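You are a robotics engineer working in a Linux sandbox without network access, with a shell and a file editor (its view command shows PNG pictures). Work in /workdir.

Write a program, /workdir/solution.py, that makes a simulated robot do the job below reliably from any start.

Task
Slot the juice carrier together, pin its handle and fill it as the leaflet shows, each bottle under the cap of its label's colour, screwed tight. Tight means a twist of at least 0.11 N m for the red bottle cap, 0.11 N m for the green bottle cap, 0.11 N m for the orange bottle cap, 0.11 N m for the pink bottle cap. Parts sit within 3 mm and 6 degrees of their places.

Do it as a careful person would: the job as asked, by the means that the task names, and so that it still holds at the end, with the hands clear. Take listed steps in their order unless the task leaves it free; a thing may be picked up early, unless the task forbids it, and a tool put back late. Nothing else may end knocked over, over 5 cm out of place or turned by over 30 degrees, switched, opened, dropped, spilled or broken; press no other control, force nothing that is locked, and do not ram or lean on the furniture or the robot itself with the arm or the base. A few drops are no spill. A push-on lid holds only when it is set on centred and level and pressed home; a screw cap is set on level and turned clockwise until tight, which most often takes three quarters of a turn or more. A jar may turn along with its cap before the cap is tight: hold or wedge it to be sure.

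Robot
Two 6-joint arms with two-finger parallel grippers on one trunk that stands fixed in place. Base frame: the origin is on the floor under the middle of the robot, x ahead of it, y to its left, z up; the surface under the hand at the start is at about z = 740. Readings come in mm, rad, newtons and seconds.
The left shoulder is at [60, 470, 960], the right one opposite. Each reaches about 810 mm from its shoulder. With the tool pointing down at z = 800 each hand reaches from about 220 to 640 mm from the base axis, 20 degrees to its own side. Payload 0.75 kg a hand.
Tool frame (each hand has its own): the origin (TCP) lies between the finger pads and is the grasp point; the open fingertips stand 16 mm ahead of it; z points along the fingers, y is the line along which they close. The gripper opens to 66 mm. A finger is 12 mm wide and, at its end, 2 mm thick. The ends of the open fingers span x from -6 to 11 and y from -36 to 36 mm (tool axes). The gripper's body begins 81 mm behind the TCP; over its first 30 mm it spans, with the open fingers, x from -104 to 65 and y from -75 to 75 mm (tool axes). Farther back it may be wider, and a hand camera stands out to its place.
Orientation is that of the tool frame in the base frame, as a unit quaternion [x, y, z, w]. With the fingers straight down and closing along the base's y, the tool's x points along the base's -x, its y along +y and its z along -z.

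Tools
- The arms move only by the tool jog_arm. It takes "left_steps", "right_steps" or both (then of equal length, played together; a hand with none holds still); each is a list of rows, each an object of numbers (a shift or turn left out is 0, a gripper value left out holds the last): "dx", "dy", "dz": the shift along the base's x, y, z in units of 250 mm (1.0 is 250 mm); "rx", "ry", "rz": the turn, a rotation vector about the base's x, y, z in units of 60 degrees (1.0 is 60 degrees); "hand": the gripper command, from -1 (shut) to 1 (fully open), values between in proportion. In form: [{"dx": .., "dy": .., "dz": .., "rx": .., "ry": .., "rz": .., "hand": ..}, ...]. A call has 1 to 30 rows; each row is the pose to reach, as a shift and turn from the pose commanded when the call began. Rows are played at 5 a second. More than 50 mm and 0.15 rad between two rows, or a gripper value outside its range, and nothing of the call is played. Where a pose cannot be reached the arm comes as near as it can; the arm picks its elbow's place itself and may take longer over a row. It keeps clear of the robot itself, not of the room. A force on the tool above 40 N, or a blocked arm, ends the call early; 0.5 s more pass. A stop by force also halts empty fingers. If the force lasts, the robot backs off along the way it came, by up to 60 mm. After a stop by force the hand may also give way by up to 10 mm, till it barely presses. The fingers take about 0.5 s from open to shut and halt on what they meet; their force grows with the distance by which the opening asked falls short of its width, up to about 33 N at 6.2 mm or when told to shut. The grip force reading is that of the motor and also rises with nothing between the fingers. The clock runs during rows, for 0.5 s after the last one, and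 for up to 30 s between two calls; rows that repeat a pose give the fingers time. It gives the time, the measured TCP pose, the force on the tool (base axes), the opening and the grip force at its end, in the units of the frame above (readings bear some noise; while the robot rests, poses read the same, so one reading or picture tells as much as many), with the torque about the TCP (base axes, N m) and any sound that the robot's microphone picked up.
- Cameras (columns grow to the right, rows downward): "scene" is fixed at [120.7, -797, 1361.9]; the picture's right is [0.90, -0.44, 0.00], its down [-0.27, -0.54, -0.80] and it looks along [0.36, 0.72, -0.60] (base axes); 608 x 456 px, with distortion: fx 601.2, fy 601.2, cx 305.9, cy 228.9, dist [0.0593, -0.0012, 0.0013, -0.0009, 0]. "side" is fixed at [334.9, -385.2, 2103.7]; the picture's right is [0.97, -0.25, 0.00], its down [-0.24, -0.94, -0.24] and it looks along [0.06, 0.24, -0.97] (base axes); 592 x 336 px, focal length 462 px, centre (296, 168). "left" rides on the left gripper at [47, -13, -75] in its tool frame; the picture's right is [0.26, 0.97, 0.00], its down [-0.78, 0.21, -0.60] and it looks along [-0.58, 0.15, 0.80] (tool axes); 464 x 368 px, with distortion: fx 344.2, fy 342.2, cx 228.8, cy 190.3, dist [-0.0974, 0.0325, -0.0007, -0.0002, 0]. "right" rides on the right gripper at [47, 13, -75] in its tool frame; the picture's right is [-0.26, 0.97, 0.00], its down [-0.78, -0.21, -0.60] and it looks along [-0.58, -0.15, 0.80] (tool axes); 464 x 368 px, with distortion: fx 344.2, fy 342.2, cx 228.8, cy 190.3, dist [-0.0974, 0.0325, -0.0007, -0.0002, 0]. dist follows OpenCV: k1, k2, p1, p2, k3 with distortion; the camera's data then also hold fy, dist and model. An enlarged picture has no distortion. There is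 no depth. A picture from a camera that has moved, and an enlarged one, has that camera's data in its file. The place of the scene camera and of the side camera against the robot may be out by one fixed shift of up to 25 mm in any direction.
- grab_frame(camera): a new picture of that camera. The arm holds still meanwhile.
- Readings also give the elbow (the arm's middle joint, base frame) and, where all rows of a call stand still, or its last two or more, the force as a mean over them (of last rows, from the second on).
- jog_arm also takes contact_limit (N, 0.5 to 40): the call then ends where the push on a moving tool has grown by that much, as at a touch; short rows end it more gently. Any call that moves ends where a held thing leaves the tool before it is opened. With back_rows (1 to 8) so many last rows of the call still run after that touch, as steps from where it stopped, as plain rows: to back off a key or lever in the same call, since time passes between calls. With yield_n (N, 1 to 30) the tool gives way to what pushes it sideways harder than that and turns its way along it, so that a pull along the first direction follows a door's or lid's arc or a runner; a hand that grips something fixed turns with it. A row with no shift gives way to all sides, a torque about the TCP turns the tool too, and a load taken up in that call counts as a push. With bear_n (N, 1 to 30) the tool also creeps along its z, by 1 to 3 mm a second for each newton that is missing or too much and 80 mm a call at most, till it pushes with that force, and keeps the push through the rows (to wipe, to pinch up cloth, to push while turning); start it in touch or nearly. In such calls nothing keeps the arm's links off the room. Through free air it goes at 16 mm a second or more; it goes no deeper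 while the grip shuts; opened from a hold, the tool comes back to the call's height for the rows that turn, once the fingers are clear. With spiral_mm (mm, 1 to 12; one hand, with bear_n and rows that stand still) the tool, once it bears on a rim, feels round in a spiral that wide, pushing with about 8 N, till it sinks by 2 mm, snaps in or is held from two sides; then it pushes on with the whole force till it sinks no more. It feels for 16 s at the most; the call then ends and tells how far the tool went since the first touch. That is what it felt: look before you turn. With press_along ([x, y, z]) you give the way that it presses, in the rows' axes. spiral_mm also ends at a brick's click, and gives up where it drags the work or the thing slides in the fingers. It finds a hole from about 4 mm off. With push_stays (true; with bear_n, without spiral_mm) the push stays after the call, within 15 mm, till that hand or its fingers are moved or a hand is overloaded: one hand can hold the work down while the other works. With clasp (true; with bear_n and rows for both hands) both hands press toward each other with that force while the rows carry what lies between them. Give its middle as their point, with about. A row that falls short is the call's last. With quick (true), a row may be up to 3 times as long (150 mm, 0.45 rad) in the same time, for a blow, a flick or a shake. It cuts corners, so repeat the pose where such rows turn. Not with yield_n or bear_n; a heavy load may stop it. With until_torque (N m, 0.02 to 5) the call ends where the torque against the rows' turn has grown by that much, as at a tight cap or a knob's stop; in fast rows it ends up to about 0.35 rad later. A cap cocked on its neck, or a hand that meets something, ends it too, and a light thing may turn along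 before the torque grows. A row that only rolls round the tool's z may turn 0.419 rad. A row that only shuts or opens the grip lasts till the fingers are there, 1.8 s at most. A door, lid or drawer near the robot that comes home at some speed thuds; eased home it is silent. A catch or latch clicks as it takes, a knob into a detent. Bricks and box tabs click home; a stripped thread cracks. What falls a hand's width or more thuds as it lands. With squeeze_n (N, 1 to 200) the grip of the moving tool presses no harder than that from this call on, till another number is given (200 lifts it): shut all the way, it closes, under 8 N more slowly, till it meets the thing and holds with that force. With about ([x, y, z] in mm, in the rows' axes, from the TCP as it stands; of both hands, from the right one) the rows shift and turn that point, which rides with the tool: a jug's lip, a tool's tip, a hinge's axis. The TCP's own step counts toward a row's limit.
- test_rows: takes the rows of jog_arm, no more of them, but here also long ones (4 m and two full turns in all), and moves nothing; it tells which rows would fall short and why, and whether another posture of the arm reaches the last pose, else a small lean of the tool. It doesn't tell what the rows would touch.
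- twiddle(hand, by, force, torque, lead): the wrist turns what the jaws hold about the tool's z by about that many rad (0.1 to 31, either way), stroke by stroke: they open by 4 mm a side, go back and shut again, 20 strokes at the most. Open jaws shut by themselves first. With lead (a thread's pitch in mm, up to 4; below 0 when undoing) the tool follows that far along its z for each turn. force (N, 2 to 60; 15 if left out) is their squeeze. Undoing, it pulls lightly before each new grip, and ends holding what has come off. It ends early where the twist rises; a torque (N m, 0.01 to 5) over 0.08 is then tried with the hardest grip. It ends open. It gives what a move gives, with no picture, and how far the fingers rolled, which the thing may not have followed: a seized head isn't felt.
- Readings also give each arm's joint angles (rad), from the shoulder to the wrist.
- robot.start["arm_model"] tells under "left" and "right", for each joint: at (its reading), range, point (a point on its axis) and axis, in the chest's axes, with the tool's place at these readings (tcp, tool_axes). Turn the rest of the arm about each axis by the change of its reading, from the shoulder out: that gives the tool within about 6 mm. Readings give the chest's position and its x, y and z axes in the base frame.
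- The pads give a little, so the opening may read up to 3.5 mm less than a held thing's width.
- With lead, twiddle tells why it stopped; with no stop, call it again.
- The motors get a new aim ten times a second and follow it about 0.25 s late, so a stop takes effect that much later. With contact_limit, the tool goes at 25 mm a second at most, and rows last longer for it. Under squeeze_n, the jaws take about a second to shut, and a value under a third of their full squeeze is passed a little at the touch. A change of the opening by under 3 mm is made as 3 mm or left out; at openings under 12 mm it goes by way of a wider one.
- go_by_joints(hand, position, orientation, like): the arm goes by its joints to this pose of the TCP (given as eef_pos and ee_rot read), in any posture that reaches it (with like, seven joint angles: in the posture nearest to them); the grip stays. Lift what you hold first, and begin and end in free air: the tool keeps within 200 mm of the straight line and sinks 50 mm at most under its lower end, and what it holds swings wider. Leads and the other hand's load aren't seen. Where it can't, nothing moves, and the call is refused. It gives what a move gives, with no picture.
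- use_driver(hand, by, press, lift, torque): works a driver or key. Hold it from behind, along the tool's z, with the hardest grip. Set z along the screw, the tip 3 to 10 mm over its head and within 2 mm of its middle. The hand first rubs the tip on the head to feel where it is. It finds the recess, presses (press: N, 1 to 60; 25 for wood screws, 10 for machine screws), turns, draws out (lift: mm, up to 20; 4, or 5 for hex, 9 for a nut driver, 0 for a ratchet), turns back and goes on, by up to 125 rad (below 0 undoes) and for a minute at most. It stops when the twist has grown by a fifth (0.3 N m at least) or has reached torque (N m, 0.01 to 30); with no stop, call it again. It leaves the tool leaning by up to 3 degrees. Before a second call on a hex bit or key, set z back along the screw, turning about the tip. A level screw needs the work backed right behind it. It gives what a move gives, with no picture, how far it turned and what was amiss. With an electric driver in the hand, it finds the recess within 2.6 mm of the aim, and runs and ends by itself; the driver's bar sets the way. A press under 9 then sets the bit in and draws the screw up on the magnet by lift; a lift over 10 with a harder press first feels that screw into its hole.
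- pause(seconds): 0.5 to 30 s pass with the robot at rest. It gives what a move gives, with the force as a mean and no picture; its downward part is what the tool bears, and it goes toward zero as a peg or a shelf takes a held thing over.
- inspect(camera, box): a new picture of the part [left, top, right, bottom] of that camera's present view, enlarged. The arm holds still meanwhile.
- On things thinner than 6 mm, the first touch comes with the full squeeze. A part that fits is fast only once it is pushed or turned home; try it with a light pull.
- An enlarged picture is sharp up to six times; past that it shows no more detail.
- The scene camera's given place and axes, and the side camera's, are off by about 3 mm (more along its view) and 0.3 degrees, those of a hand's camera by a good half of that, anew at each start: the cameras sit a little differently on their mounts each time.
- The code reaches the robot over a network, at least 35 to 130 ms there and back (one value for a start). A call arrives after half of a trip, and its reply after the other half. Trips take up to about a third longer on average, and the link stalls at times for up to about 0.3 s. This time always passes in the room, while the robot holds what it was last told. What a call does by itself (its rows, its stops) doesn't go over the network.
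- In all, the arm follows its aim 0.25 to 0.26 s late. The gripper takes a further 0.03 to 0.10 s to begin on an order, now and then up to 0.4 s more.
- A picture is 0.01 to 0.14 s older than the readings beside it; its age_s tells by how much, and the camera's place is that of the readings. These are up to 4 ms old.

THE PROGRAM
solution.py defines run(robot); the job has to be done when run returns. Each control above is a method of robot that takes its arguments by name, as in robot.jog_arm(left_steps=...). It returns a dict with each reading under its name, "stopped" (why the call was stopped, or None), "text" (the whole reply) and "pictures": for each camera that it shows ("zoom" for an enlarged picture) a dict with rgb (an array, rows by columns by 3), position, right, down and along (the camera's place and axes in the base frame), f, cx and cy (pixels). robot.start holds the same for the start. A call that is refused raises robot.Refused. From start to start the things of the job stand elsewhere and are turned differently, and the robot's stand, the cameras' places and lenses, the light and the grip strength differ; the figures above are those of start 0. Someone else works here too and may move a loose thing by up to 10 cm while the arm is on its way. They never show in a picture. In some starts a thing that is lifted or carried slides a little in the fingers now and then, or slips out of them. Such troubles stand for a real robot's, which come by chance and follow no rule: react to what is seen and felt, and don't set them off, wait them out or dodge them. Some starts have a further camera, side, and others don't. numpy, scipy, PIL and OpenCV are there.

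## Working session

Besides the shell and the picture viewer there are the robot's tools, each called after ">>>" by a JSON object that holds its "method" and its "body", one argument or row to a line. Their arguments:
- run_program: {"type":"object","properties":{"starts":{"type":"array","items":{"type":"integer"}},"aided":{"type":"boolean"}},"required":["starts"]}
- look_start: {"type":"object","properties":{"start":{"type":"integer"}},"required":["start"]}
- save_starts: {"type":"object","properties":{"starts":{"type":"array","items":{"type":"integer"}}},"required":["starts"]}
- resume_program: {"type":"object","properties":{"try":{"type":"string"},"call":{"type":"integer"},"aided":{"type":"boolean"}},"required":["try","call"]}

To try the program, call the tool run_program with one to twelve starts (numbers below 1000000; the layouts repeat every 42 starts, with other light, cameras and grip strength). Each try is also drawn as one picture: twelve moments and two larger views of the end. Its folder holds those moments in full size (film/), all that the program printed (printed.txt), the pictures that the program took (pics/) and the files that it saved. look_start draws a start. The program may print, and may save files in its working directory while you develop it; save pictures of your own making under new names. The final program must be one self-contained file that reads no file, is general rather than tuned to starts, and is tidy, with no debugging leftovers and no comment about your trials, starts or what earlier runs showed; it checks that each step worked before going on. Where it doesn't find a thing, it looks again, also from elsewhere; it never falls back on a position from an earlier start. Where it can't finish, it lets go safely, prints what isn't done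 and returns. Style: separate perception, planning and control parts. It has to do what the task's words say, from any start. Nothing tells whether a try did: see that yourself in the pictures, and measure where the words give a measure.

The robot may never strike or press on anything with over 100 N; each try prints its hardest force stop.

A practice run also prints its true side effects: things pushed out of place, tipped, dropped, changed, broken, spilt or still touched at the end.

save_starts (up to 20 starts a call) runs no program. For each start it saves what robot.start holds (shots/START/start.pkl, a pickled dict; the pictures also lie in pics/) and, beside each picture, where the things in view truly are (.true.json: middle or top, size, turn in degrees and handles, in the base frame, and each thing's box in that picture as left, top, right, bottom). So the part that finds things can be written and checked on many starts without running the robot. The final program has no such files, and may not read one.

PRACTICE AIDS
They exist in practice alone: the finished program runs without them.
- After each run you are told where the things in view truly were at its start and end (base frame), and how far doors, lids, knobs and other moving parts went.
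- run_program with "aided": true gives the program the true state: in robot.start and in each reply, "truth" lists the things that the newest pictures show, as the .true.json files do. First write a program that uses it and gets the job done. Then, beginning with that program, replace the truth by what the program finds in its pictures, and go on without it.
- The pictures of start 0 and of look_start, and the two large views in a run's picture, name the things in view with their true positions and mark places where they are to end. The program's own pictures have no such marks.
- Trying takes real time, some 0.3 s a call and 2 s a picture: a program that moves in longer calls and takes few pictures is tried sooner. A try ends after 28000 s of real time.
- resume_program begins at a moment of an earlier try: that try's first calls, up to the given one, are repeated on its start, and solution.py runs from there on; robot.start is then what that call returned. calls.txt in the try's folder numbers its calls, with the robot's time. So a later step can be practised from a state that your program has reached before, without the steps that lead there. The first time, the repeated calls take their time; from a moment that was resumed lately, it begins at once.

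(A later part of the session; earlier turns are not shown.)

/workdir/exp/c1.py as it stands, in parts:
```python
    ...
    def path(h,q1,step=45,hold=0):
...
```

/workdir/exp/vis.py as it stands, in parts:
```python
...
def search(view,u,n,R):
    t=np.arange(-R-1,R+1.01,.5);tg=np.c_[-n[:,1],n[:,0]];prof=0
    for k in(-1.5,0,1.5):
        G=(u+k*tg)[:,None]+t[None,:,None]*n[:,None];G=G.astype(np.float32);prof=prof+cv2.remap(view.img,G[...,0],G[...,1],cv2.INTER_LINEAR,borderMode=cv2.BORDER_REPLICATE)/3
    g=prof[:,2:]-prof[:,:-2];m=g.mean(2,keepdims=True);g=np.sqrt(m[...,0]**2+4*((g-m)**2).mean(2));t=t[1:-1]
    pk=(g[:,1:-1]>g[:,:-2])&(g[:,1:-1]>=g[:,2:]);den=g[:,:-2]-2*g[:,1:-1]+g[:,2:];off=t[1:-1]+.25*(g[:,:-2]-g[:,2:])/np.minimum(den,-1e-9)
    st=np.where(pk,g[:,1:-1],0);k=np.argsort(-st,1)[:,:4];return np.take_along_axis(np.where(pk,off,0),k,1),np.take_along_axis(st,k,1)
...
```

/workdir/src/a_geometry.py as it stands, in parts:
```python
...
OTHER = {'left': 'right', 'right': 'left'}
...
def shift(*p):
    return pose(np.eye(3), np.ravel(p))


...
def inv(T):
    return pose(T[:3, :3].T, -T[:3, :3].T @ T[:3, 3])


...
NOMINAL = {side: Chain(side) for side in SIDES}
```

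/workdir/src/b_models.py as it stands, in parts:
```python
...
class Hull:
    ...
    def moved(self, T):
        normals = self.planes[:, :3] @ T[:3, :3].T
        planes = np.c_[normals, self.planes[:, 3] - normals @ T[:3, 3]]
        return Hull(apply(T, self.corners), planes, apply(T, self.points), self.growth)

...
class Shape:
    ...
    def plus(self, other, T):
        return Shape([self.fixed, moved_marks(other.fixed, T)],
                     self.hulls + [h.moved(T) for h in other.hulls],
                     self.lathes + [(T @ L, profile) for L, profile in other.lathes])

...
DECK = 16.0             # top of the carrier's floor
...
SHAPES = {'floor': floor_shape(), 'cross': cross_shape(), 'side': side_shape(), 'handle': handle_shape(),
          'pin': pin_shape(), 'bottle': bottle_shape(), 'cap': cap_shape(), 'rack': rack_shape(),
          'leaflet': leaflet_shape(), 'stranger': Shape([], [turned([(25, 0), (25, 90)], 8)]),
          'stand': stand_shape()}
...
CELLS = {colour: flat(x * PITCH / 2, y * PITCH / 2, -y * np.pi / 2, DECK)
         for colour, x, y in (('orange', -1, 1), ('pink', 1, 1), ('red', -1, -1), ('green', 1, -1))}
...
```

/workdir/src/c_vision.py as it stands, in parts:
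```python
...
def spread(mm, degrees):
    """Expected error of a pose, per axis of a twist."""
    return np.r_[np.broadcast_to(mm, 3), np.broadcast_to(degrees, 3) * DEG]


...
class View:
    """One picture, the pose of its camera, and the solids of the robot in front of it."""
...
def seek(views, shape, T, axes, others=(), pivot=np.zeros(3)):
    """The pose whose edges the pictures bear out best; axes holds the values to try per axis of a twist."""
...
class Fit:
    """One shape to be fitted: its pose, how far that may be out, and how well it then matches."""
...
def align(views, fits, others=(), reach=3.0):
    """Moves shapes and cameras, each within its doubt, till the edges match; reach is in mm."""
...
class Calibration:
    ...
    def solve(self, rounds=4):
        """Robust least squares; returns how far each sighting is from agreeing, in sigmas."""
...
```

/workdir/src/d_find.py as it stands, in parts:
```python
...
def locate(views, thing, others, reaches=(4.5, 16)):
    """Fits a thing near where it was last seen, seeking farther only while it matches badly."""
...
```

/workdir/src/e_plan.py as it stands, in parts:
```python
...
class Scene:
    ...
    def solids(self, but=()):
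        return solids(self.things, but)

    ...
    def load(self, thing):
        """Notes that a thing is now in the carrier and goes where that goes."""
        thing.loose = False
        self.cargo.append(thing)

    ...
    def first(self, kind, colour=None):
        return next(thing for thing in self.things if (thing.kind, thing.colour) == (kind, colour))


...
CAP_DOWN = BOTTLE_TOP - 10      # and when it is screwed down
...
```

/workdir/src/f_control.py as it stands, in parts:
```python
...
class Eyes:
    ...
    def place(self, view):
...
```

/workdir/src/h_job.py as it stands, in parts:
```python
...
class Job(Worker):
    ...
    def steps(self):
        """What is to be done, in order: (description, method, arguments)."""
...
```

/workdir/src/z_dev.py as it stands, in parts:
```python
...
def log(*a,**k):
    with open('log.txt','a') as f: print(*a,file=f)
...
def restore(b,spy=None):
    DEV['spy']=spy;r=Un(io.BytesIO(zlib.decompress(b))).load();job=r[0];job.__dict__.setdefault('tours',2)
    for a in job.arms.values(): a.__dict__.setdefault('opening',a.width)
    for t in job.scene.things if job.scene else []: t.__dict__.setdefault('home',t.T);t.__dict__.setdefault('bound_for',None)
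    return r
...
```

```bash
cd /workdir; for s in 1 14 21 24 28 31; do echo "start $s"; awk '/== step 9 /,/== step 12 /' runs/029_start$s/log.txt | grep "== step\|pin off\|MISFIT\|span\|squeezed" | cut -c1-75 | sed 's/MISFIT pin/M/; s/== step \([0-9]*\).*call/\n S\1/; s/ t .*//' | tr '\n' ' ' | sed 's/ S\(9\|11\)/\n S\1/g'; echo; done; awk '/== step 12 /,/== step 13 /' runs/029_start28/log.txt | grep "site\|plan\|drag N" | cut -c1-150; awk '/== step 8 /,/== step 9 /' runs/029_start21/log.txt | grep "site\|plan\|drag N" | cut -c1-150
```

```text
start 1
 
 S9 787 pin off [-9.8 -0.6 -0.6] pin off [-1.9  0.   2.1] M [-16.5 0.0 3.6 | -35.6 0.4 0.3] span 61.48 squeezed 46.10 squeezed 42.20 3.70 [-0.3  0.6  0.9] M [-1.0 0.3 -0.4 | -37.5 -0.7 -0.1] M [-0.5 0.0 -0.7 | -3.3 -0.9 0.0]   S10 883  
 S11 885 pin off [-0.2 -0.2  0.1] M [-14.8 -0.7 0.8 | 20.3 -0.4 0.6] span 56.38 squeezed 46.10 squeezed 42.40 3.70 [-1.4 -0.3 -0.7] M [-1.4 0.1 -0.2 | 22.6 -0.4 0.1] M [-0.8 -0.1 -0.0 | 3.4 0.4 0.2]   S12 984 
start 14
 
 S9 481 pin off [-2.   0.3 -0. ] M [-17.3 -0.2 0.3 | -14.4 0.5 -0.0] span 57.77 squeezed 46.00 squeezed 42.20 3.70 [-0.4 -0.4 -0.8] M [-0.9 0.2 -0.6 | -17.2 -1.3 -0.1] M [-1.7 0.3 -0.3 | 0.3 -1.0 -0.5]   S10 561  
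 S11 584 pin off [-2.4  0.7 -0.2] M [-17.7 0.4 0.7 | 16.8 1.3 -0.3] span 59.49 squeezed 46.00 squeezed 42.20 3.70 [-0.6 -1.3  1.7] M [-1.1 0.6 -0.2 | 40.8 0.1 0.5] M [-1.4 -0.6 0.0 | 6.0 -0.8 0.0] M [-5.2 -0.1 -0.3 | 5.2 -1.0 -0.0] span 47.24 squeezed 42.20 3.70 [-0.8 -0.6 -1.5] M [-0.7 -0.4 -0.3 | 3.5 -0.5 0.3]   S12 709 
start 21
 
 S9 536 pin off [-0.8  0.3  1. ] M [-15.0 0.5 0.4 | -23.4 -0.5 0.2] span 55.86 squeezed 46.00 squeezed 42.20 3.70 [-0.5  0.3  0.5] M [-0.4 0.4 -0.2 | -15.2 -0.3 -0.3] M [-1.1 0.5 -0.3 | -1.3 -0.9 -0.2]   S10 609  
 S11 611 pin off [-1.2 -0.6 -0.2] M [-15.0 -0.2 -0.1 | 13.4 0.7 0.3] span 58.08 squeezed 46.00 squeezed 42.20 3.70 [0.2 0.3 0.1] M [-1.0 -0.5 -0.6 | 10.5 -0.9 -0.2] M [-0.2 -0.3 -0.8 | 2.6 0.9 -0.1]   S12 725 
start 24
 
 S9 418 pin off [ 0.2 -0.3 -0. ] M [-14.9 0.2 1.1 | -24.6 -0.1 0.1] span 56.13 squeezed 45.90 squeezed 42.40 3.70 [-0.2  0.7  0.8] M [-0.3 0.3 -0.3 | -15.4 -0.0 -0.1] M [-1.4 0.3 0.1 | -2.1 -1.0 -0.1]   S10 496  
 S11 498 pin off [ 1.1  0.3 -0.4] M [-12.6 0.1 0.8 | 17.8 0.8 0.6] span 55.18 squeezed 45.90 squeezed 42.40 3.70 [-0.2 -0.1  1.3] M [-0.9 -0.3 -0.7 | 12.9 -1.0 -0.4] M [-1.1 0.2 -0.2 | 2.4 0.1 -0.2]   S12 637 
start 28
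 
 S9 307 pin off [-14.3   0.8  -2.3] pin off [-15.1  -6.4  -2.9] pin off [-5.5 -1.3 -0.6] M [-22.9 0.1 0.5 | 1.7 0.7 0.5] span 61.13 M [-19.4 -0.7 -0.5 | 19.7 2.1 0.5] span 61.83 squeezed 46.00 squeezed 42.30 3.70 [-1.2  0.4  1.5] M [-1.1 0.2 -0.5 | -13.4 -0.3 0.2] M [-0.7 -0.2 -0.6 | -0.9 0.5 -0.4]   S10 429  
 S11 454 pin off [-14.3   6.1  -1.2] pin off [-6.1  0.8 -1. ] pin off [-14.9   6.   -1.5] pin off [-7.2  0.7 -0.5] pin off [-7.4  0.7 -1.7] pin off [-0.3 -0.2 -0.1] M [-12.6 -0.3 0.6 | 18.0 0.4 0.5] span 57.18 squeezed 46.20 squeezed 42.30 3.70 [-0.1  0.8 -0.7] M [-1.1 -0.3 -0.6 | 13.4 -0.8 0.1] M [-2.7 0.1 -0.5 | -4.2 -0.4 -0.0] span 45.26 squeezed 42.30 3.70 [-0.5 -0.6  0.9] M [-1.0 -0.1 -0.2 | 1.6 -0.5 -0.2]   S12 732 
start 31
 
 S9 392 pin off [-3.5 -0.2  0.5] M [-17.2 0.2 -0.7 | -10.6 0.2 -0.6] span 59.19 squeezed 46.10 squeezed 42.30 3.70 [-0.8 -0.2  0.6] M [-0.9 0.6 -0.4 | -14.7 -0.5 -0.2] M [-2.7 0.3 -0.1 | -2.8 -0.9 -0.5] span 45.17 squeezed 42.10 3.70 [ 0.3 -0.2  0.2] M [-0.6 0.6 -0.5 | 1.8 -0.6 -0.2]   S10 495  
 S11 497 pin off [0.3 0.1 0.8] M [-13.3 -0.1 -0.9 | 19.2 -0.4 0.3] span 55.90 squeezed 46.10 squeezed 42.10 3.70 [1.4 1.  1.8] M [-1.2 -0.4 -0.3 | 11.9 -0.2 0.1] M [-1.4 -0.4 -1.3 | -2.1 -0.4 0.1]   S12 614 
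site [326.1  60. ] -45.62 from [404.9  65.7] -60.62
drag plan (left 0.75 11 [])
drag plan (left 0.75 11 [])
drag None [-1.1 6.0 -0.6 | -0.0 -0.2 -0.6]
drag plan (left 0.30 3 [])
drag None [-2.5 8.3 -0.0 | -0.3 -0.1 -0.6]
drag plan (left 0.31 3 [])
drag None [-2.6 7.7 -0.0 | -0.2 -0.1 -0.4]
drag plan (left 0.31 3 [])
drag None [-2.4 8.4 0.0 | -0.2 -0.1 -0.5]
drag plan (left 0.31 3 [])
drag None [-2.4 8.4 -0.3 | -0.2 -0.1 -0.4]
drag plan (left 0.31 3 [])
drag None [-2.3 8.0 -0.1 | -0.3 -0.1 -0.5]
drag plan (left 0.31 3 [])
drag None [-2.5 7.1 -0.2 | -0.2 -0.1 -0.5]
drag plan (left 0.31 3 [])
drag None [-2.1 6.8 0.1 | 0.1 0.1 -0.4]
drag plan (left 0.30 3 [])
drag None [-2.3 7.6 -0.0 | -0.1 -0.1 -0.5]
site [358.1  60. ] -30.62 from [334.5  65. ] -45.12
drag plan (left 0.41 5 [])
drag plan (left 0.41 5 [])
drag None [2.7 -4.3 -0.6 | -0.2 0.3 1.2]
site [ 390.3 -132. ] -78.37 from [ 391.9 -103.1] -93.37
drag plan (right 0.39 5 [])
drag plan (right 0.39 5 [])
drag None [-5.5 2.2 -2.9 | 0.3 -0.4 -0.1]
drag plan (right 0.28 3 [])
drag None [-7.8 2.0 -2.1 | 0.4 -0.7 0.1]
drag plan (right 0.28 3 [])
drag None [-7.5 2.7 -1.9 | 0.5 -0.5 0.2]
drag plan (right 0.28 3 [])
drag None [-7.6 3.8 -1.7 | 0.1 -0.6 0.1]
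drag plan (right 0.28 3 [])
drag None [-8.1 3.3 -1.5 | 0.1 -0.7 0.1]
drag plan (right 0.28 3 [])
drag None [-7.6 3.0 -1.8 | 0.2 -0.5 -0.1]
drag plan (right 0.28 3 [])
drag None [-7.9 3.5 -0.9 | 0.2 -0.3 0.0]
drag plan (right 0.28 3 [])
drag None [-8.3 3.3 -1.0 | -0.0 -0.6 -0.0]
drag plan (right 0.28 3 [])
drag None [-8.8 3.9 -0.7 | 0.4 -0.4 -0.1]
site [ 422.3 -116. ] -48.37 from [ 384.  -123.7] -78.82
drag plan (right 1.17 7 [green bottle])
plan green bottle (right 1.46 12.00 42 0 [])
drag plan (right 0.47 7 [])
drag plan (right 0.47 7 [])
drag None [-2.7 0.7 -0.6 | -0.1 0.1 1.8]
```

```bash
cd /workdir; ls runs/029_start21/pics | wc -l; ls runs/029_start21/pics | tail -12; cat runs/029_start21/pics/$(ls runs/029_start21/pics | grep "right.json" | tail -1) | head -c 900; echo; tail -12 runs/029_start21/calls.txt | cut -c1-200; grep -n "seat .* cap" runs/029_start21/log.txt | tail -4 | cut -c1-200; df -h . | tail -1
```

```text
1026
969_zoom.json
969_zoom.png
991_right.json
991_right.png
992_scene.json
992_scene.png
993_side.json
993_side.png
996_right.json
996_right.png
997_zoom.json
997_zoom.png
{"position": [499.6, -339.5, 872.1], "right": [0.9602, -0.2762, 0.0426], "down": [-0.2212, -0.6582, 0.7196], "along": [-0.1708, -0.7004, -0.693], "f": 344.2, "cx": 228.8, "cy": 190.3, "fy": 342.2, "dist": [-0.0974, 0.0325, -0.0007, -0.0002, 0], "model": "radial", "age_s": 0.036}
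2124 2982.7 s jog_arm
2125 2984.1 s jog_arm
2126 2985.4 s jog_arm
2127 2986.9 s jog_arm
2128 2987.0 s grab_frame
2129 2987.2 s inspect
2130 2988.9 s jog_arm
2131 2990.5 s jog_arm
2132 2990.7 s grab_frame
2133 2990.8 s inspect
2134 2990.9 s inspect
2135 2995.1 s jog_arm
607:#161 c2089 seat red cap right+side m0.86/78 [1.4 1.9 0.8 | 0.3 -0.1 -0.0] sd [0.4 0.2 0.4] m0.88/713 [-1.5 -0.1 1.0 | -0.3 0.6 -0.0] sd [0.1 0.2 0.1]
612:#162 c2108 seat red cap right+side m0.82/73 [1.6 0.9 0.9 | 0.3 -0.1 -0.0] sd [0.4 0.2 0.4] m0.88/701 [1.0 0.4 0.9 | -0.3 0.4 0.0] sd [0.1 0.2 0.1]
617:#163 c2129 seat red cap right+side m0.88/74 [-0.0 0.8 1.2 | 0.4 0.6 -0.0] sd [0.4 0.2 0.4] m0.88/711 [-0.6 -0.4 0.8 | -0.3 0.6 0.0] sd [0.1 0.2 0.1]
621:#164 c2134 seat green cap right+scene+side m0.84/110 [1.1 -0.7 0.5 | -0.7 0.0 0.0] sd [0.3 0.2 0.2] m0.87/1047 [0.2 1.6 0.5 | 0.0 -0.0 0.0] sd [0.1 0.2 0.1]
/dev/vda        252G  3.9G   78G   5% /
```

```bash
cd /workdir; cat > t17.py <<'E'
import sys,re,json,glob,os,pickle;sys.path[:0]=['/workdir/src']
from z_dev import *
def cases(run):
    d=f'runs/{run}';L=open(d+'/log.txt').read().split('\n');job=None;step=0
    for i,l in enumerate(L):
        m=re.match(r'== step (\d+)',l)
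        if m: step=int(m[1]);job=None
        m=re.match(r'#\d+ c(\d+) seat (\w+) cap (\S+)',l)
        if not m: continue
        t=re.search(r'TRUE view \| off \[(.*?)\]',L[i+2]);a=re.search(r'cap at \[(.*?)\]',L[i+1])
        if not t or not a: continue
        at=np.array(a[1].split(),float)
        if 'screwing' in [x for x in L[:i] if x.startswith('== step')][-1] and at[2]>2: continue
        if job is None: job=restore(open(d+'/ck%02d.bin'%step,'rb').read())[0]
        cams=m[3].split('+');views=[];c=int(m[1]);col=m[2]
        for k,cam in enumerate(cams):
            f=glob.glob(d+'/pics/%03d_*.json'%(c-len(cams)+1+k))[0];p=json.load(open(f));p['rgb']=cv2.imread(f[:-4]+'png')[:,:,::-1]
            v=View(p,cam)
            if k==0:
                q=NOMINAL[cam].solve(v.given@inv(NOMINAL[cam].mount));v.joints=q;post={cam:(q,40),OTHER[cam]:(job.arms[OTHER[cam]].rest,66)}
            v.posture=post;views.append(job.eyes.place(v))
        true=np.array(t[1].split(),float)*np.sign(CELLS[col][:2,3])
        yield job,col,views,true,at
def trial(job,col,views,true,shape,z0,doubt,zs):
    sc=job.scene;b,c=sc.first('bottle',col),sc.first('cap',col);carrier=sc.carrier
    others=sc.solids([b,c,carrier]);T=shift(*(true+[1.5,-1.2]),0)@CELLS[col]@shift(0,0,z0)
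    base=locate(views,carrier,others+[h.moved(carrier.T@T) for h in shape.hulls])
    T=seek(views,shape,base.T@T,[steps(8,2),steps(8,2),zs,0,0,0],others+[h.moved(base.T) for h in carrier.shape.hulls])
    fit=Fit(shape,T,doubt);align(views,[fit,base],others,2.5);at=inv(base.T)@fit.T
    return np.r_[(at-CELLS[col])[:2,3]-true,at[2,3]-DECK-z0,fit.match]
if __name__=='__main__':
    V={'cap':(SHAPES['cap'],CAP_DOWN-.7,spread([2.5,2.5,.3],0),0),'both':(SHAPES['bottle'].plus(SHAPES['cap'],shift(0,0,CAP_DOWN-.5)),0,spread([2.5,2.5,.3],0),0),
       'bothz':(SHAPES['bottle'].plus(SHAPES['cap'],shift(0,0,CAP_DOWN)),0,spread([2.5,2.5,1],0),0)}
    R=[]
    for run in sys.argv[1:]:
        for job,col,views,true,at in cases(run):
            r=[np.r_[at[:2]-true,at[2],0]]+[trial(job,col,views,true,*v) for v in V.values()];R.append(r)
            print(run[4:],col,'+'.join(v.camera for v in views),true,*['%s m%.2f'%(x[:3],x[3]) for x in r],flush=True)
    R=np.array(R);e=np.linalg.norm(R[:,:,:2],axis=2);print(np.sqrt((e**2).mean(0))*10,e.max(0))
E
python t17.py 029_start21 029_start31 > v/o1.txt 2>&1 & python t17.py 029_start14 029_start24 029_start28; wait; cat v/o1.txt
```

```text
Traceback (most recent call last):
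  File "/workdir/t17.py", line 36, in <module>
    for job,col,views,true,at in cases(run):
                                 ~~~~~^^^^^
  File "/workdir/t17.py", line 17, in cases
    f=glob.glob(d+'/pics/%03d_*.json'%(c-len(cams)+1+k))[0];p=json.load(open(f));p['rgb']=cv2.imread(f[:-4]+'png')[:,:,::-1]
      ~~~~~~~~~~~~~~~~~~~~~~~~~~~~~~~~~~~~~~~~~~~~~~~~~~^^^
IndexError: list index out of rangeTraceback (most recent call last):
  File "/workdir/t17.py", line 36, in <module>
    for job,col,views,true,at in cases(run):
                                 ~~~~~^^^^^
  File "/workdir/t17.py", line 17, in cases
    f=glob.glob(d+'/pics/%03d_*.json'%(c-len(cams)+1+k))[0];p=json.load(open(f));p['rgb']=cv2.imread(f[:-4]+'png')[:,:,::-1]
      ~~~~~~~~~~~~~~~~~~~~~~~~~~~~~~~~~~~~~~~~~~~~~~~~~~^^^
IndexError: list index out of range
```

```bash
cd /workdir; ls runs/029_start21/pics | grep json | sort -n | sed -n '1,5p;380,420p;505,520p' | tr '\n' ' '; echo; grep -c "grab_frame\|inspect" runs/029_start21/calls.txt;  grep "grab_frame\|inspect" runs/029_start21/calls.txt | sed -n '380,400p' | tr '\n' ' '
```

```text
000_left.json 000_right.json 000_scene.json 000_side.json 003_scene.json 1552_right.json 1553_zoom.json 1573_right.json 1574_zoom.json 1576_zoom.json 1585_scene.json 1586_right.json 1593_scene.json 1594_right.json 1602_scene.json 1603_right.json 1610_scene.json 1615_right.json 1616_zoom.json 1636_right.json 1655_right.json 1656_zoom.json 1657_zoom.json 1678_right.json 1679_scene.json 1680_side.json 1683_right.json 1684_zoom.json 1685_zoom.json 1696_right.json 1697_zoom.json 1699_right.json 1700_zoom.json 1715_right.json 1716_zoom.json 1717_zoom.json 1806_right.json 1807_zoom.json 1808_zoom.json 1811_right.json 1812_zoom.json 1813_zoom.json 1832_right.json 1833_zoom.json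 1834_zoom.json 1841_scene.json 2145_right.json 2146_zoom.json 2165_right.json 2166_zoom.json 2186_right.json 2187_zoom.json 2190_right.json 2191_zoom.json 2192_zoom.json 
509
1520 2087.4 s inspect 1529 2105.0 s grab_frame 1530 2105.1 s grab_frame 1537 2120.9 s grab_frame 1538 2121.0 s grab_frame 1546 2137.3 s grab_frame 1547 2137.4 s grab_frame 1554 2152.0 s grab_frame 1559 2158.3 s grab_frame 1560 2158.4 s inspect 1580 2184.4 s grab_frame 1599 2208.3 s grab_frame 1600 2208.5 s inspect 1601 2208.6 s inspect 1622 2236.1 s grab_frame 1623 2236.4 s grab_frame 1624 2236.6 s grab_frame 1627 2241.8 s grab_frame 1628 2241.9 s inspect 1629 2242.1 s inspect 1640 2263.6 s grab_frame 
```

```bash
cd /workdir && ls && wc -l src/* && cat build.py && cat ed.py
```

```text
build.py
cal12.pkl
dbg.py
e1.py
ed.py
exp
lay.py
lay2.py
ld.py
mont.py
old
out.sh
pics
runs
shots
show.py
solution.py
src
start0
t1.py
t10.py
t11.py
t12.py
t13.py
t14.py
t15.py
t16.py
t17.py
t2.py
t3.py
t4.py
t5.py
t6.py
t7.py
t8.py
t9.py
v
x_nudge.py
   196 src/a_geometry.py
   308 src/b_models.py
   323 src/c_vision.py
   238 src/d_find.py
   662 src/e_plan.py
   246 src/f_control.py
   487 src/g_skills.py
   455 src/h_job.py
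    77 src/z_dev.py
  2992 total
"""build.py final | dev [last] [checkpoint file]"""
import sys,glob,base64,re
mode=sys.argv[1];out=''
for f in sorted(glob.glob('/workdir/src/*.py')):
    if 'z_dev' in f and mode=='final': continue
    L=open(f).read().split('\n')
    if L[0].startswith('from ') and L[0].endswith('import *'): L=['','']+L[1:]
    if mode=='final': L=[l for l in L if not l.endswith('#dbg')]
    out+='\n'.join(L).rstrip('\n')+'\n'
if mode!='final':
    out+='LAST=%s\nCHECKPOINT=%r\n'%(sys.argv[2] if len(sys.argv)>2 else 99,base64.b64encode(open(sys.argv[3],'rb').read()).decode() if len(sys.argv)>3 and sys.argv[3] else '')
if len(sys.argv)>4: out+=open(sys.argv[4]).read()
open('/workdir/solution.py','w').write(out);compile(out,'s','exec')
if len(sys.argv)>3 and sys.argv[3]:
    sys.path[:0]=['/workdir/src'];import z_dev;print('step, call:',z_dev.restore(open(sys.argv[3],'rb').read())[1:3])
def sub(f,a,b):
    f='/workdir/src/'+f;s=open(f).read();assert s.count(a)==1,(f,s.count(a),a[:80]);open(f,'w').write(s.replace(a,b))
def cut(f,a,b,new):
    "replace from the start of a up to the start of b (b=None: to the end)"
    f='/workdir/src/'+f;s=open(f).read();assert s.count(a)==1,(f,s.count(a),a[:80]);i=s.index(a);j=len(s) if b is None else s.index(b,i+1);open(f,'w').write(s[:i]+new+s[j:])
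```

```bash
cd /workdir && cat src/a_geometry.py src/b_models.py
```

```text
"""Builds the juice carrier, pins its handle, fills it and screws the caps on.

Parts of this file: geometry, models, perception, planning, control, the job.
Lengths are in mm, angles in rad, forces in N.  A pose is a 4 x 4 matrix.
"""
import collections
import copy
import itertools

import cv2
import numpy as np
from scipy.spatial import ConvexHull
from scipy.spatial.transform import Rotation

# ======================================================================== geometry

X, Y, Z = np.eye(3)
DEG = np.pi / 180
TABLE = 740.0
SIDES = {'left': -1, 'right': 1}
OTHER = {'left': 'right', 'right': 'left'}


def unit(v):
    return v / (np.linalg.norm(v, axis=-1, keepdims=True) + 1e-12)


def wrap(angle, period=2 * np.pi):
    return (angle + period / 2) % period - period / 2


def rot(v):
    """Rotation matrix of a rotation vector."""
    return cv2.Rodrigues(np.asarray(v, float))[0]


def rotvec(R):
    return Rotation.from_matrix(R).as_rotvec()


def pose(R, p):
    T = np.eye(4)
    T[:3, :3], T[:3, 3] = R, p
    return T


def shift(*p):
    return pose(np.eye(3), np.ravel(p))


def spin(v):
    return pose(rot(v), 0)


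def flat(x, y, yaw=0.0, z=TABLE):
    return pose(rot(Z * yaw), [x, y, z])


def inv(T):
    return pose(T[:3, :3].T, -T[:3, :3].T @ T[:3, 3])


def apply(T, points):
    return np.asarray(points) @ T[:3, :3].T + T[:3, 3]


def twist(x):
    return pose(rot(x[3:]), x[:3])


def untwist(T):
    return np.r_[T[:3, 3], rotvec(T[:3, :3])]


def yaw_of(T):
    return np.arctan2(T[1, 0], T[0, 0])


def lean_of(T):
    return np.arccos(np.clip(T[2, 2], -1, 1))


def gap(A, B):
    return np.linalg.norm(A[:3, 3] - B[:3, 3])


def alike(A, B, mm, degrees):
    return gap(A, B) < mm and abs(yaw_of(inv(A) @ B)) < degrees * DEG


def between(A, B, t):
    R = rot(t * rotvec(B[:3, :3] @ A[:3, :3].T)) @ A[:3, :3]
    return pose(R, A[:3, 3] + t * (B[:3, 3] - A[:3, 3]))


DOWN = spin(Y * np.pi)


def pointing(azimuth, tilt, roll=0.0):
    """Tool turned from straight down so that it points out towards an azimuth."""
    return spin(Z * azimuth) @ spin(-Y * tilt) @ DOWN @ spin(Z * roll)


class Chain:
    """Kinematics and weight of one arm, from the joint angles as they are read.

    Its errors are the offsets of the six joints, a twist of its foot and a twist of its camera.
    """

    UPPER = np.array([59.55, 0, 300])
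    FORE = 300.0
    HAND = 199.8
    LOW = np.array([-1.9, -1.5, 0.5, -2.4, 0.28, -2.95])      # the range that plans keep to
    HIGH = np.array([1.9, 1.15, 2.8, 2.4, 2.1, 2.95])

    def __init__(self, side, errors=np.zeros(18)):
        self.sign = s = SIDES[side]
        self.offsets = errors[:6]
        self.foot = shift(60, -470 * s, 960) @ twist(errors[6:12])
        self.shoulder = self.foot[:3, 3]
        along = unit(np.array([-.5762, -.1531 * s, .8028]))
        down = unit(np.cross(along, [-.2564 * s, .9666, 0]))
        self.mount = pose(np.c_[np.cross(down, along), down, along], [47, 12.6 * s, -76.55]) @ twist(errors[12:])

    def links(self, q):
        """Points on the joint axes, the axes, and the tool's pose."""
        s, q = self.sign, q + self.offsets
        waist = self.foot[:3, :3] @ rot(Z * s * q[0])
        elbow = self.shoulder + waist @ rot(Y * q[1]) @ self.UPPER
        fore = waist @ rot(Y * (q[1] + q[2]))
        wrist = elbow + fore[:, 2] * self.FORE
        rolled = fore @ rot(Z * s * q[3])
        R = rolled @ rot(Y * q[4]) @ rot(Z * s * q[5])
        points = np.array([self.shoulder, self.shoulder, elbow, wrist, wrist, wrist])
        axes = np.array([s * waist[:, 2], waist[:, 1], waist[:, 1], s * fore[:, 2], rolled[:, 1], s * R[:, 2]])
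        return points, axes, pose(R, wrist + R[:, 2] * self.HAND)

    def tool(self, q):
        return self.links(q)[2]

    def jacobian(self, q, point=None):
        points, axes, T = self.links(q)
        return np.c_[np.cross(axes, (T[:3, 3] if point is None else point) - points), axes].T

    def weight(self, q):
        """Joint torques (N m) from the arm's own weight."""
        points, axes, T = self.links(q)
        shoulder, elbow, wrist = points[1:4]
        masses = [(1, .79, .3 * shoulder + .7 * elbow), (2, .32, .65 * elbow + .35 * wrist),
                  (3, .41, .15 * elbow + .85 * wrist), (4, .115, wrist + T[:3, 2] * 40),
                  (5, .7, wrist + T[:3, 2] * 110 - T[:3, 0] * 10)]
        levers = np.cross(axes, Z)
        return sum((np.arange(6) <= last) * mass * 9.81e-3 * ((centre - points) * levers).sum(1)
                   for last, mass, centre in masses)

    def solve(self, T):
        """Joint angles for one tool pose or an array of them; NaN beyond the arm's length."""
        s, a, b = self.sign, np.linalg.norm(self.UPPER), self.FORE
        T = inv(self.foot) @ T
        x, y, z = np.moveaxis(T[..., :3, 3] - T[..., :3, 2] * self.HAND, -1, 0)
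        azimuth, slope, d = np.arctan2(y, x), np.arctan2(np.hypot(x, y), z), np.sqrt(x * x + y * y + z * z)
        with np.errstate(invalid='ignore'):
            upper = slope - np.arccos((a * a + d * d - b * b) / (2 * a * d))
            fore = slope + np.arccos((b * b + d * d - a * a) / (2 * b * d))
        upper = upper - np.arctan2(self.UPPER[0], self.UPPER[2])
        ca, sa, cf, sf = (v[..., None] for v in (np.cos(azimuth), np.sin(azimuth), np.cos(fore), np.sin(fore)))
        outward, across = ca * T[..., 0, :3] + sa * T[..., 1, :3], ca * T[..., 1, :3] - sa * T[..., 0, :3]
        under, along = cf * outward - sf * T[..., 2, :3], sf * outward + cf * T[..., 2, :3]
        q = [s * azimuth, upper, fore - upper, s * np.arctan2(across[..., 2], under[..., 2]),
             np.arccos(along[..., 2].clip(-1, 1)), s * np.arctan2(along[..., 1], -along[..., 0])]
        return np.stack(q, -1) - self.offsets

    def strain(self, T):
        """Nought for a tool pose that is reached with ease, one at the end of the range, infinite beyond."""
        q = self.solve(T)
        room = np.nan_to_num(np.minimum(q - self.LOW, self.HIGH - q), nan=-1)
        return np.where(room.min(-1) > 0, np.exp(-room / .2).sum(-1), np.inf)

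    def joints_read(self, reply, side):
        """Joint angles from a reply, sharpened by its finer reading of the tool's pose."""
        q = np.array(reply[side + '_joint angles'])[[0, 1, 3, 4, 5, 6]]
        T = self.tool(q)
        R = Rotation.from_quat(reply[side + '_ee_rot']).as_matrix()
        miss = np.r_[reply[side + '_eef_pos'] - T[:3, 3], rotvec(R @ T[:3, :3].T)]
        trust = 1 / np.repeat([.12, .0015], 3)
        J = self.jacobian(q) * trust[:, None]
        return q + np.linalg.solve(J.T @ J + np.eye(6) / .00065 ** 2, J.T @ (miss * trust))

    def looking_at(self, target, azimuth, tilt, distance, roll=0.0):
        """Tool pose that brings a point into the part of the picture above the fingers."""
        T = pointing(azimuth, tilt, roll)
        sight = self.mount[:3, :3] @ unit(np.array([0, -.26, 1]))
        return shift(target - T[:3, :3] @ (self.mount[:3, 3] + distance * sight)) @ T


NOMINAL = {side: Chain(side) for side in SIDES}
from a_geometry import *
# ======================================================================== models


class Hull:
    """A convex solid: its corners, its planes and points along its edges."""

    def __init__(self, corners, planes, points, growth=0.0):
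        self.corners, self.planes, self.points, self.growth = corners, planes, points, growth
        self.centre = (corners.min(0) + corners.max(0)) / 2
        self.radius = np.linalg.norm(corners - self.centre, axis=1).max() + 2 * growth

    @staticmethod
    def round(corners, step=3.5):
        corners = np.array(corners, float)
        hull = ConvexHull(corners)
        planes = np.unique(hull.equations.round(5), axis=0)
        points = [corners[hull.vertices]]
        for i, (face, beside) in enumerate(zip(hull.simplices, hull.neighbors)):
            for k, j in enumerate(beside):
                if j > i and hull.equations[i, :3] @ hull.equations[j, :3] < .99:
                    a, b = corners[np.delete(face, k)]
                    points.append(np.linspace(a, b, int(np.linalg.norm(b - a) / step) + 2)[1:-1])
        return Hull(corners[hull.vertices], planes, np.vstack(points))

    def moved(self, T):
        normals = self.planes[:, :3] @ T[:3, :3].T
        planes = np.c_[normals, self.planes[:, 3] - normals @ T[:3, 3]]
        return Hull(apply(T, self.corners), planes, apply(T, self.points), self.growth)

    def grown(self, by):
        return Hull(self.corners, self.planes - [0, 0, 0, by], self.points, self.growth + by)

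    def distance(self, points):
        """Lower bound of the distance of points from the solid, negative inside."""
        return (points @ self.planes[:, :3].T + self.planes[:, 3]).max(-1)


def block(xs, ys, zs, step=3.5):
    return Hull.round(list(itertools.product(xs, ys, zs)), step)


def ring(radius, z, count=12):
    angle = np.arange(count) * 2 * np.pi / count
    return np.c_[radius * np.cos(angle), radius * np.sin(angle), np.full(count, z)]


def turned(profile, step=3.5):
    return Hull.round(np.vstack([ring(r, z) for r, z in profile]), step)


def rod(a, b, radius):
    along = unit(b - a)
    side = unit(np.cross(along, X if abs(along[0]) < .9 else Y))
    T = pose(np.c_[side, np.cross(along, side), along], a)
    ends = np.vstack([ring(radius, z, 6) for z in (0, np.linalg.norm(b - a))])
    return Hull.round(apply(T, ends), 20)


def edge(a, b, face, other=None, weight=1.0, step=3.0):
    """Marks along an edge: point, direction, normals of the two faces, weight."""
    a, b = np.array(a, float), np.array(b, float)
    length = np.linalg.norm(b - a)
    margin = min(1.0, length / 3)
    count = max(1, round((length - 2 * margin) / step))
    along = (np.arange(count) + .5) / count * (length - 2 * margin) + margin
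    rest = np.r_[unit(b - a), face, face if other is None else other, weight]
    return np.c_[a + along[:, None] * unit(b - a), np.tile(rest, (count, 1))]


def box_edges(xs, ys, zs, step=3.0, weight=1.0):
    spans, marks = (xs, ys, zs), []
    for axis, i, j in itertools.product(range(3), (0, 1), (0, 1)):
        u, v = (axis + 1) % 3, (axis + 2) % 3
        ends = np.zeros((2, 3))
        ends[:, axis], ends[:, u], ends[:, v] = spans[axis], spans[u][i], spans[v][j]
        marks.append(edge(*ends, np.eye(3)[u] * (2 * i - 1), np.eye(3)[v] * (2 * j - 1), weight, step))
    return marks


def moved_marks(marks, T):
    turned_vectors = (marks[:, 3:12].reshape(-1, 3) @ T[:3, :3].T).reshape(-1, 9)
    return np.c_[apply(T, marks[:, :3]), turned_vectors, marks[:, 12]]


class Shape:
    """What a thing looks like (marks on its edges) and what room it takes (hulls).

    The outline of a round part depends on where it is seen from, so such parts
    are kept as lathes: a pose and a profile of (radius, height) about its z.
    """

    def __init__(self, marks, hulls, lathes=()):
        self.fixed = np.vstack([np.zeros((0, 13))] + list(marks))
        self.hulls, self.lathes = list(hulls), list(lathes)
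        self.corners = np.vstack([h.corners for h in self.hulls])

    def plus(self, other, T):
        return Shape([self.fixed, moved_marks(other.fixed, T)],
                     self.hulls + [h.moved(T) for h in other.hulls],
                     self.lathes + [(T @ L, profile) for L, profile in other.lathes])

    def marks(self, eye):
        marks = [self.fixed]
        for T, profile in self.lathes:
            e = apply(inv(T), eye)
            for (r0, z0), (r1, z1) in zip(profile, profile[1:]):
                out, up = unit(np.array([z1 - z0, r0 - r1], float))
                cosine = (out * r0 - up * (e[2] - z0)) / (out * np.hypot(e[0], e[1]) + 1e-9)
                if abs(cosine) < 1 and z1 - z0 > 3:
                    for angle in np.arctan2(e[1], e[0]) + np.array([-1, 1]) * np.arccos(cosine):
                        radial = np.array([np.cos(angle), np.sin(angle), 0])
                        a, b = radial * r0 + Z * z0, radial * r1 + Z * z1
                        marks.append(moved_marks(edge(a, b, unit(e - a), step=2), T))
        return np.vstack(marks)


def rim(radius, z, below, above, weight=1.0):
    """Marks round a circle; its two faces are given as (outward, upward) normals."""
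    radial = ring(1, 0, int(radius * 2.5))
    return np.c_[radial * radius + Z * z, np.cross(Z, radial), radial * below[0] + Z * below[1],
                 radial * above[0] + Z * above[1], np.full(len(radial), weight)]


DECK = 16.0             # top of the carrier's floor
PITCH = 52.0            # between slots, and between notches
WALL = 50.0             # height of the cross and side boards
HANDLE_TOP = 138.0
FORK_X, FORK_Y, FORK_TOP = 84.0, 11.4, 44.0
PIN_Z, PIN_HEAD, PIN_SHAFT = 30.2, 20.0, 27.0
BOTTLE_TOP = 95.5
CAP_TOP = 15.0
RACK_TOP = 13.5
BOARDS, ROUND, LOOSE = ('cross', 'side', 'handle'), ('bottle', 'cap'), ('bottle', 'cap', 'pin')


def floor_shape():
    marks, hulls = [], [block((-102, 102), (-68, 68), (0, DECK))]
    for s in (-1, 1):
        marks += [edge([-94, s * 68, DECK], [94, s * 68, DECK], Z, s * Y),
                  edge([s * 102, -60, DECK], [s * 102, 60, DECK], Z, s * X)]
        for x in (-PITCH, 0, PITCH):
            marks += [edge([x + s * 3.2, -33, DECK - 1], [x + s * 3.2, 33, DECK - 1], unit(Z - s * X)),
                      edge([x - 2.5, s * 35.25, DECK - 1], [x + 2.5, s * 35.25, DECK - 1], unit(Z - s * Y),
                           step=1.5)]
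        for t in (-1, 1):
            xs, ys = sorted([s * 73, s * 95]), sorted([t * 3.35, t * FORK_Y])
            hulls.append(block(xs, ys, (DECK, FORK_TOP)))
            for (x, i), (y, j) in itertools.product(zip(xs, (-1, 1)), zip(ys, (-1, 1))):
                marks.append(edge([x, y, DECK], [x, y, FORK_TOP - 2], i * X, j * Y))
            x, y = s * FORK_X, t * FORK_Y
            marks += [edge([x - 9, y, FORK_TOP], [x + 9, y, FORK_TOP], Z, t * Y),
                      edge([x - 9, y, DECK], [x + 9, y, DECK], t * Y)]
            for k in (-3.25, 3.25):
                marks += [edge([x - 3, y, PIN_Z + k], [x + 3, y, PIN_Z + k], t * Y, step=1),
                          edge([x + k, y, PIN_Z - 3], [x + k, y, PIN_Z + 3], t * Y, step=1)]
    hulls[0] = block((-102, 102), (-68, 68), (0, DECK - 1))
    return Shape(marks, hulls)


def board_shape(outlines, solids):
    """A 6 mm board in its x-z plane; outlines run with the wood on their left."""
    marks = []
    for outline in outlines:
        corners = [np.array([x, 0.0, z]) for x, z in outline]
        normals = [np.cross(Y, unit(b - a)) for a, b in zip(corners, corners[1:] + corners[:1])]
        for k, (a, b) in enumerate(zip(corners, corners[1:] + corners[:1])):
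            marks += [edge(a + 3 * s * Y, b + 3 * s * Y, s * Y, normals[k]) for s in (-1, 1)]
            if normals[k] @ normals[k - 1] < .7:
                marks.append(edge(a - 3 * Y, a + 3 * Y, normals[k - 1], normals[k], step=1.5))
    return Shape(marks, [Hull.round([(x, y, z) for x, z in solid for y in (-3, 3)]) for solid in solids])


def notches(z, way):
    """Outline of the three notches in the edge at height z, cut upward (1) or downward (-1)."""
    cut = [(-5.25, 0), (-3.25, 4), (-3.25, 25), (3.25, 25), (3.25, 4), (5.25, 0)]
    return [(way * (centre + x), z + way * depth) for centre in (-PITCH, 0, PITCH) for x, depth in cut]


def rectangle(half, low, high):
    return [(-half, low), (half, low), (half, high), (-half, high)]


def cross_shape():
    outline = [(-63, 0), (-35, 0), (-35, -8), (35, -8), (35, 0), (63, 0), (63, WALL - 4), (61, WALL)]
    outline += notches(WALL, -1) + [(-61, WALL), (-63, WALL - 4)]
    return board_shape([outline], [rectangle(63, 0, WALL), rectangle(35, -8, 0)])


def side_shape():
    return board_shape([[(-63, 0)] + notches(0, 1) + [(63, 0), (63, WALL), (-63, WALL)]],
                       [rectangle(63, 0, WALL)])


def handle_shape():
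    top = [(96, 0), (96, WALL), (38, HANDLE_TOP), (-38, HANDLE_TOP), (-96, WALL), (-96, 0)]
    window = rectangle(40, HANDLE_TOP - 38, HANDLE_TOP - 16)[::-1]
    return board_shape([notches(0, 1) + top, window], [top])


def pin_shape():
    """Origin in the middle of the head, shaft along x."""
    T = spin(Y * np.pi / 2)
    half, tip = np.array([PIN_HEAD / 2, 8, 8]), PIN_HEAD / 2 + PIN_SHAFT
    profile = [(3, PIN_HEAD / 2), (3, tip - 1.5)]
    marks = box_edges(*[(-h, h) for h in half - .4], 2) + [moved_marks(rim(2.6, tip - .5, (1, 0), (0, 1)), T)]
    return Shape(marks, [block(*[(-h, h) for h in half - .4]), turned(profile + [(2, tip)]).moved(T)], [(T, profile)])


def bottle_shape():
    body, neck = [(19, 0), (19, 66), (13, 80)], [(13, 80), (13, BOTTLE_TOP - 2)]
    marks = [rim(19, 1, (1, 0), (1, 0), .5), rim(13, 80, (1, 0), (1, 0)),
             rim(11.5, BOTTLE_TOP, (.7, .7), (0, 1), .5)]
    return Shape(marks, [turned(body), turned(neck + [(11.5, BOTTLE_TOP)])],
                 [(np.eye(4), body), (np.eye(4), neck)])


def cap_shape():
    profile = [(15, 0), (15, CAP_TOP - 1)]
    return Shape([rim(15, 0, (1, 0), (1, 0)), rim(14.5, CAP_TOP - .5, (1, 0), (0, 1))],
                 [turned(profile + [(14, CAP_TOP)])], [(np.eye(4), profile)])


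def rack_shape():
    return Shape(box_edges((-102.5, 102.5), (-101.5, 101.5), (0, RACK_TOP), 6, .3),
                 [block((-103, 103), (-102, 102), (0, RACK_TOP), 8)])


def leaflet_shape():
    """A sheet that leans back on its stand; origin under the middle of its lower edge."""
    corners = apply(spin(Y * 30 * DEG), [[0, -210, 0], [0, 210, 0], [0, 210, 297], [0, -210, 297]]) + 2 * Z
    face = rot(Y * 30 * DEG) @ -X
    marks = [edge(a, b, face, -face, step=8) for a, b in zip(corners, np.roll(corners, 1, 0))]
    return Shape(marks, [Hull.round(np.vstack([corners, corners[2:] * [1, 1, 0]]), 20)])


def stand_shape():
    """The room round its own plate and the feet of its arms that the robot keeps its hands out of."""
    feet = [turned([(110, 0), (110, 200)], 25).moved(shift(60, y, 0)) for y in (-470, 470)]
    return Shape([], [block((-100, 184), (-600, 600), (-50, 102), 25)] + feet)


SHAPES = {'floor': floor_shape(), 'cross': cross_shape(), 'side': side_shape(), 'handle': handle_shape(),
          'pin': pin_shape(), 'bottle': bottle_shape(), 'cap': cap_shape(), 'rack': rack_shape(),
          'leaflet': leaflet_shape(), 'stranger': Shape([], [turned([(25, 0), (25, 90)], 8)]),
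          'stand': stand_shape()}

# Where the boards stand in the rack.
RACK_PLACES = [(kind, shift(0, 34 * k - 85, RACK_TOP if kind == 'cross' else 4.7))
               for k, kind in enumerate(['cross'] * 3 + ['side'] * 2 + ['handle'])]

# Where the parts belong, in the frame of the floor, whose label is on its -y face.
CROSS_PLACES = [flat(x, 0, np.pi / 2, DECK) for x in (-PITCH, 0, PITCH)]
SIDE_PLACES = [flat(0, y, 0, DECK) for y in (-PITCH, PITCH)]
HANDLE_PLACE = flat(0, 0, 0, DECK)
BOARD_PLACES = list(zip((kind for kind, _ in RACK_PLACES), CROSS_PLACES + SIDE_PLACES + [HANDLE_PLACE]))
PIN_PLACES = [flat(x, -FORK_Y - PIN_HEAD / 2, np.pi / 2, PIN_Z) for x in (-FORK_X, FORK_X)]
CELLS = {colour: flat(x * PITCH / 2, y * PITCH / 2, -y * np.pi / 2, DECK)
         for colour, x, y in (('orange', -1, 1), ('pink', 1, 1), ('red', -1, -1), ('green', 1, -1))}

SHAPES['carrier'] = SHAPES['floor']
for _kind, _place in BOARD_PLACES + [('pin', T) for T in PIN_PLACES] + [('bottle', T) for T in CELLS.values()]:
    SHAPES['carrier'] = SHAPES['carrier'].plus(SHAPES[_kind], _place)

# Sections of a finger in the tool's frame: z, least and greatest x, inner and outer face.
FINGER_SECTIONS = [(16, -4, 8, 0, 2), (0, -9, 13, 0, 9.5), (-30, -19.5, 23, 4, 23), (-48, -27, 30, 6.5, 27.5),
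                   (-74, -27, 30, 7.5, 27.5)]
FINGERS = [Hull.round([(x, s * y, z) for z, *rest in FINGER_SECTIONS for x in rest[:2] for y in rest[2:]])
           for s in (-1, 1)]
PALM = [Hull.round([*itertools.product((-17, 23), (-76, 76), (-99, -74)), *itertools.product([-36], (-22, 22), (-99, -86))], 5),
        block((-115, -58), (-26, 26), (-137, -96), 6),
        block((-58, 24), (-28, 28), (-230, -99), 10), block((24, 66), (-36, 36), (-95, -68), 6)]


def fingers(width):
    return [finger.moved(shift(0, s * width / 2, 0)) for s, finger in zip((-1, 1), FINGERS)]


def gripper(width):
    return fingers(width) + [hull.grown(2) for hull in PALM]


def arm_solids(chain, q, width):
    (shoulder, _, elbow, wrist, *_), _, T = chain.links(q)
    links = [rod(shoulder - 130 * Z, shoulder + 30 * Z, 85), rod(shoulder, elbow, 55), rod(elbow, wrist, 42)]
    return links + [hull.moved(T) for hull in fingers(width) + PALM]


class Thing:
    """A thing of the job, or an obstacle, with its pose as last seen."""

    def __init__(self, kind, T, colour=None, shape=None):
        self.kind, self.T, self.colour = kind, T, colour
        self.shape = shape or SHAPES[kind]
        self.loose = kind in LOOSE
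        self.home = T               # where it was last taken from
        self.bound_for = None       # its pose against the carrier, once it is on its way there

    def __repr__(self):
        return f'{self.colour} {self.kind}' if self.colour else self.kind

    def hulls(self, T=None):
        """Its solids, where it is or at another pose."""
        return [h.moved(self.T if T is None else T) for h in self.shape.hulls]

    def points(self, T=None):
        """Points along its edges, where it is or at another pose."""
        return apply(self.T if T is None else T, np.vstack([h.points for h in self.shape.hulls])[::5])
```

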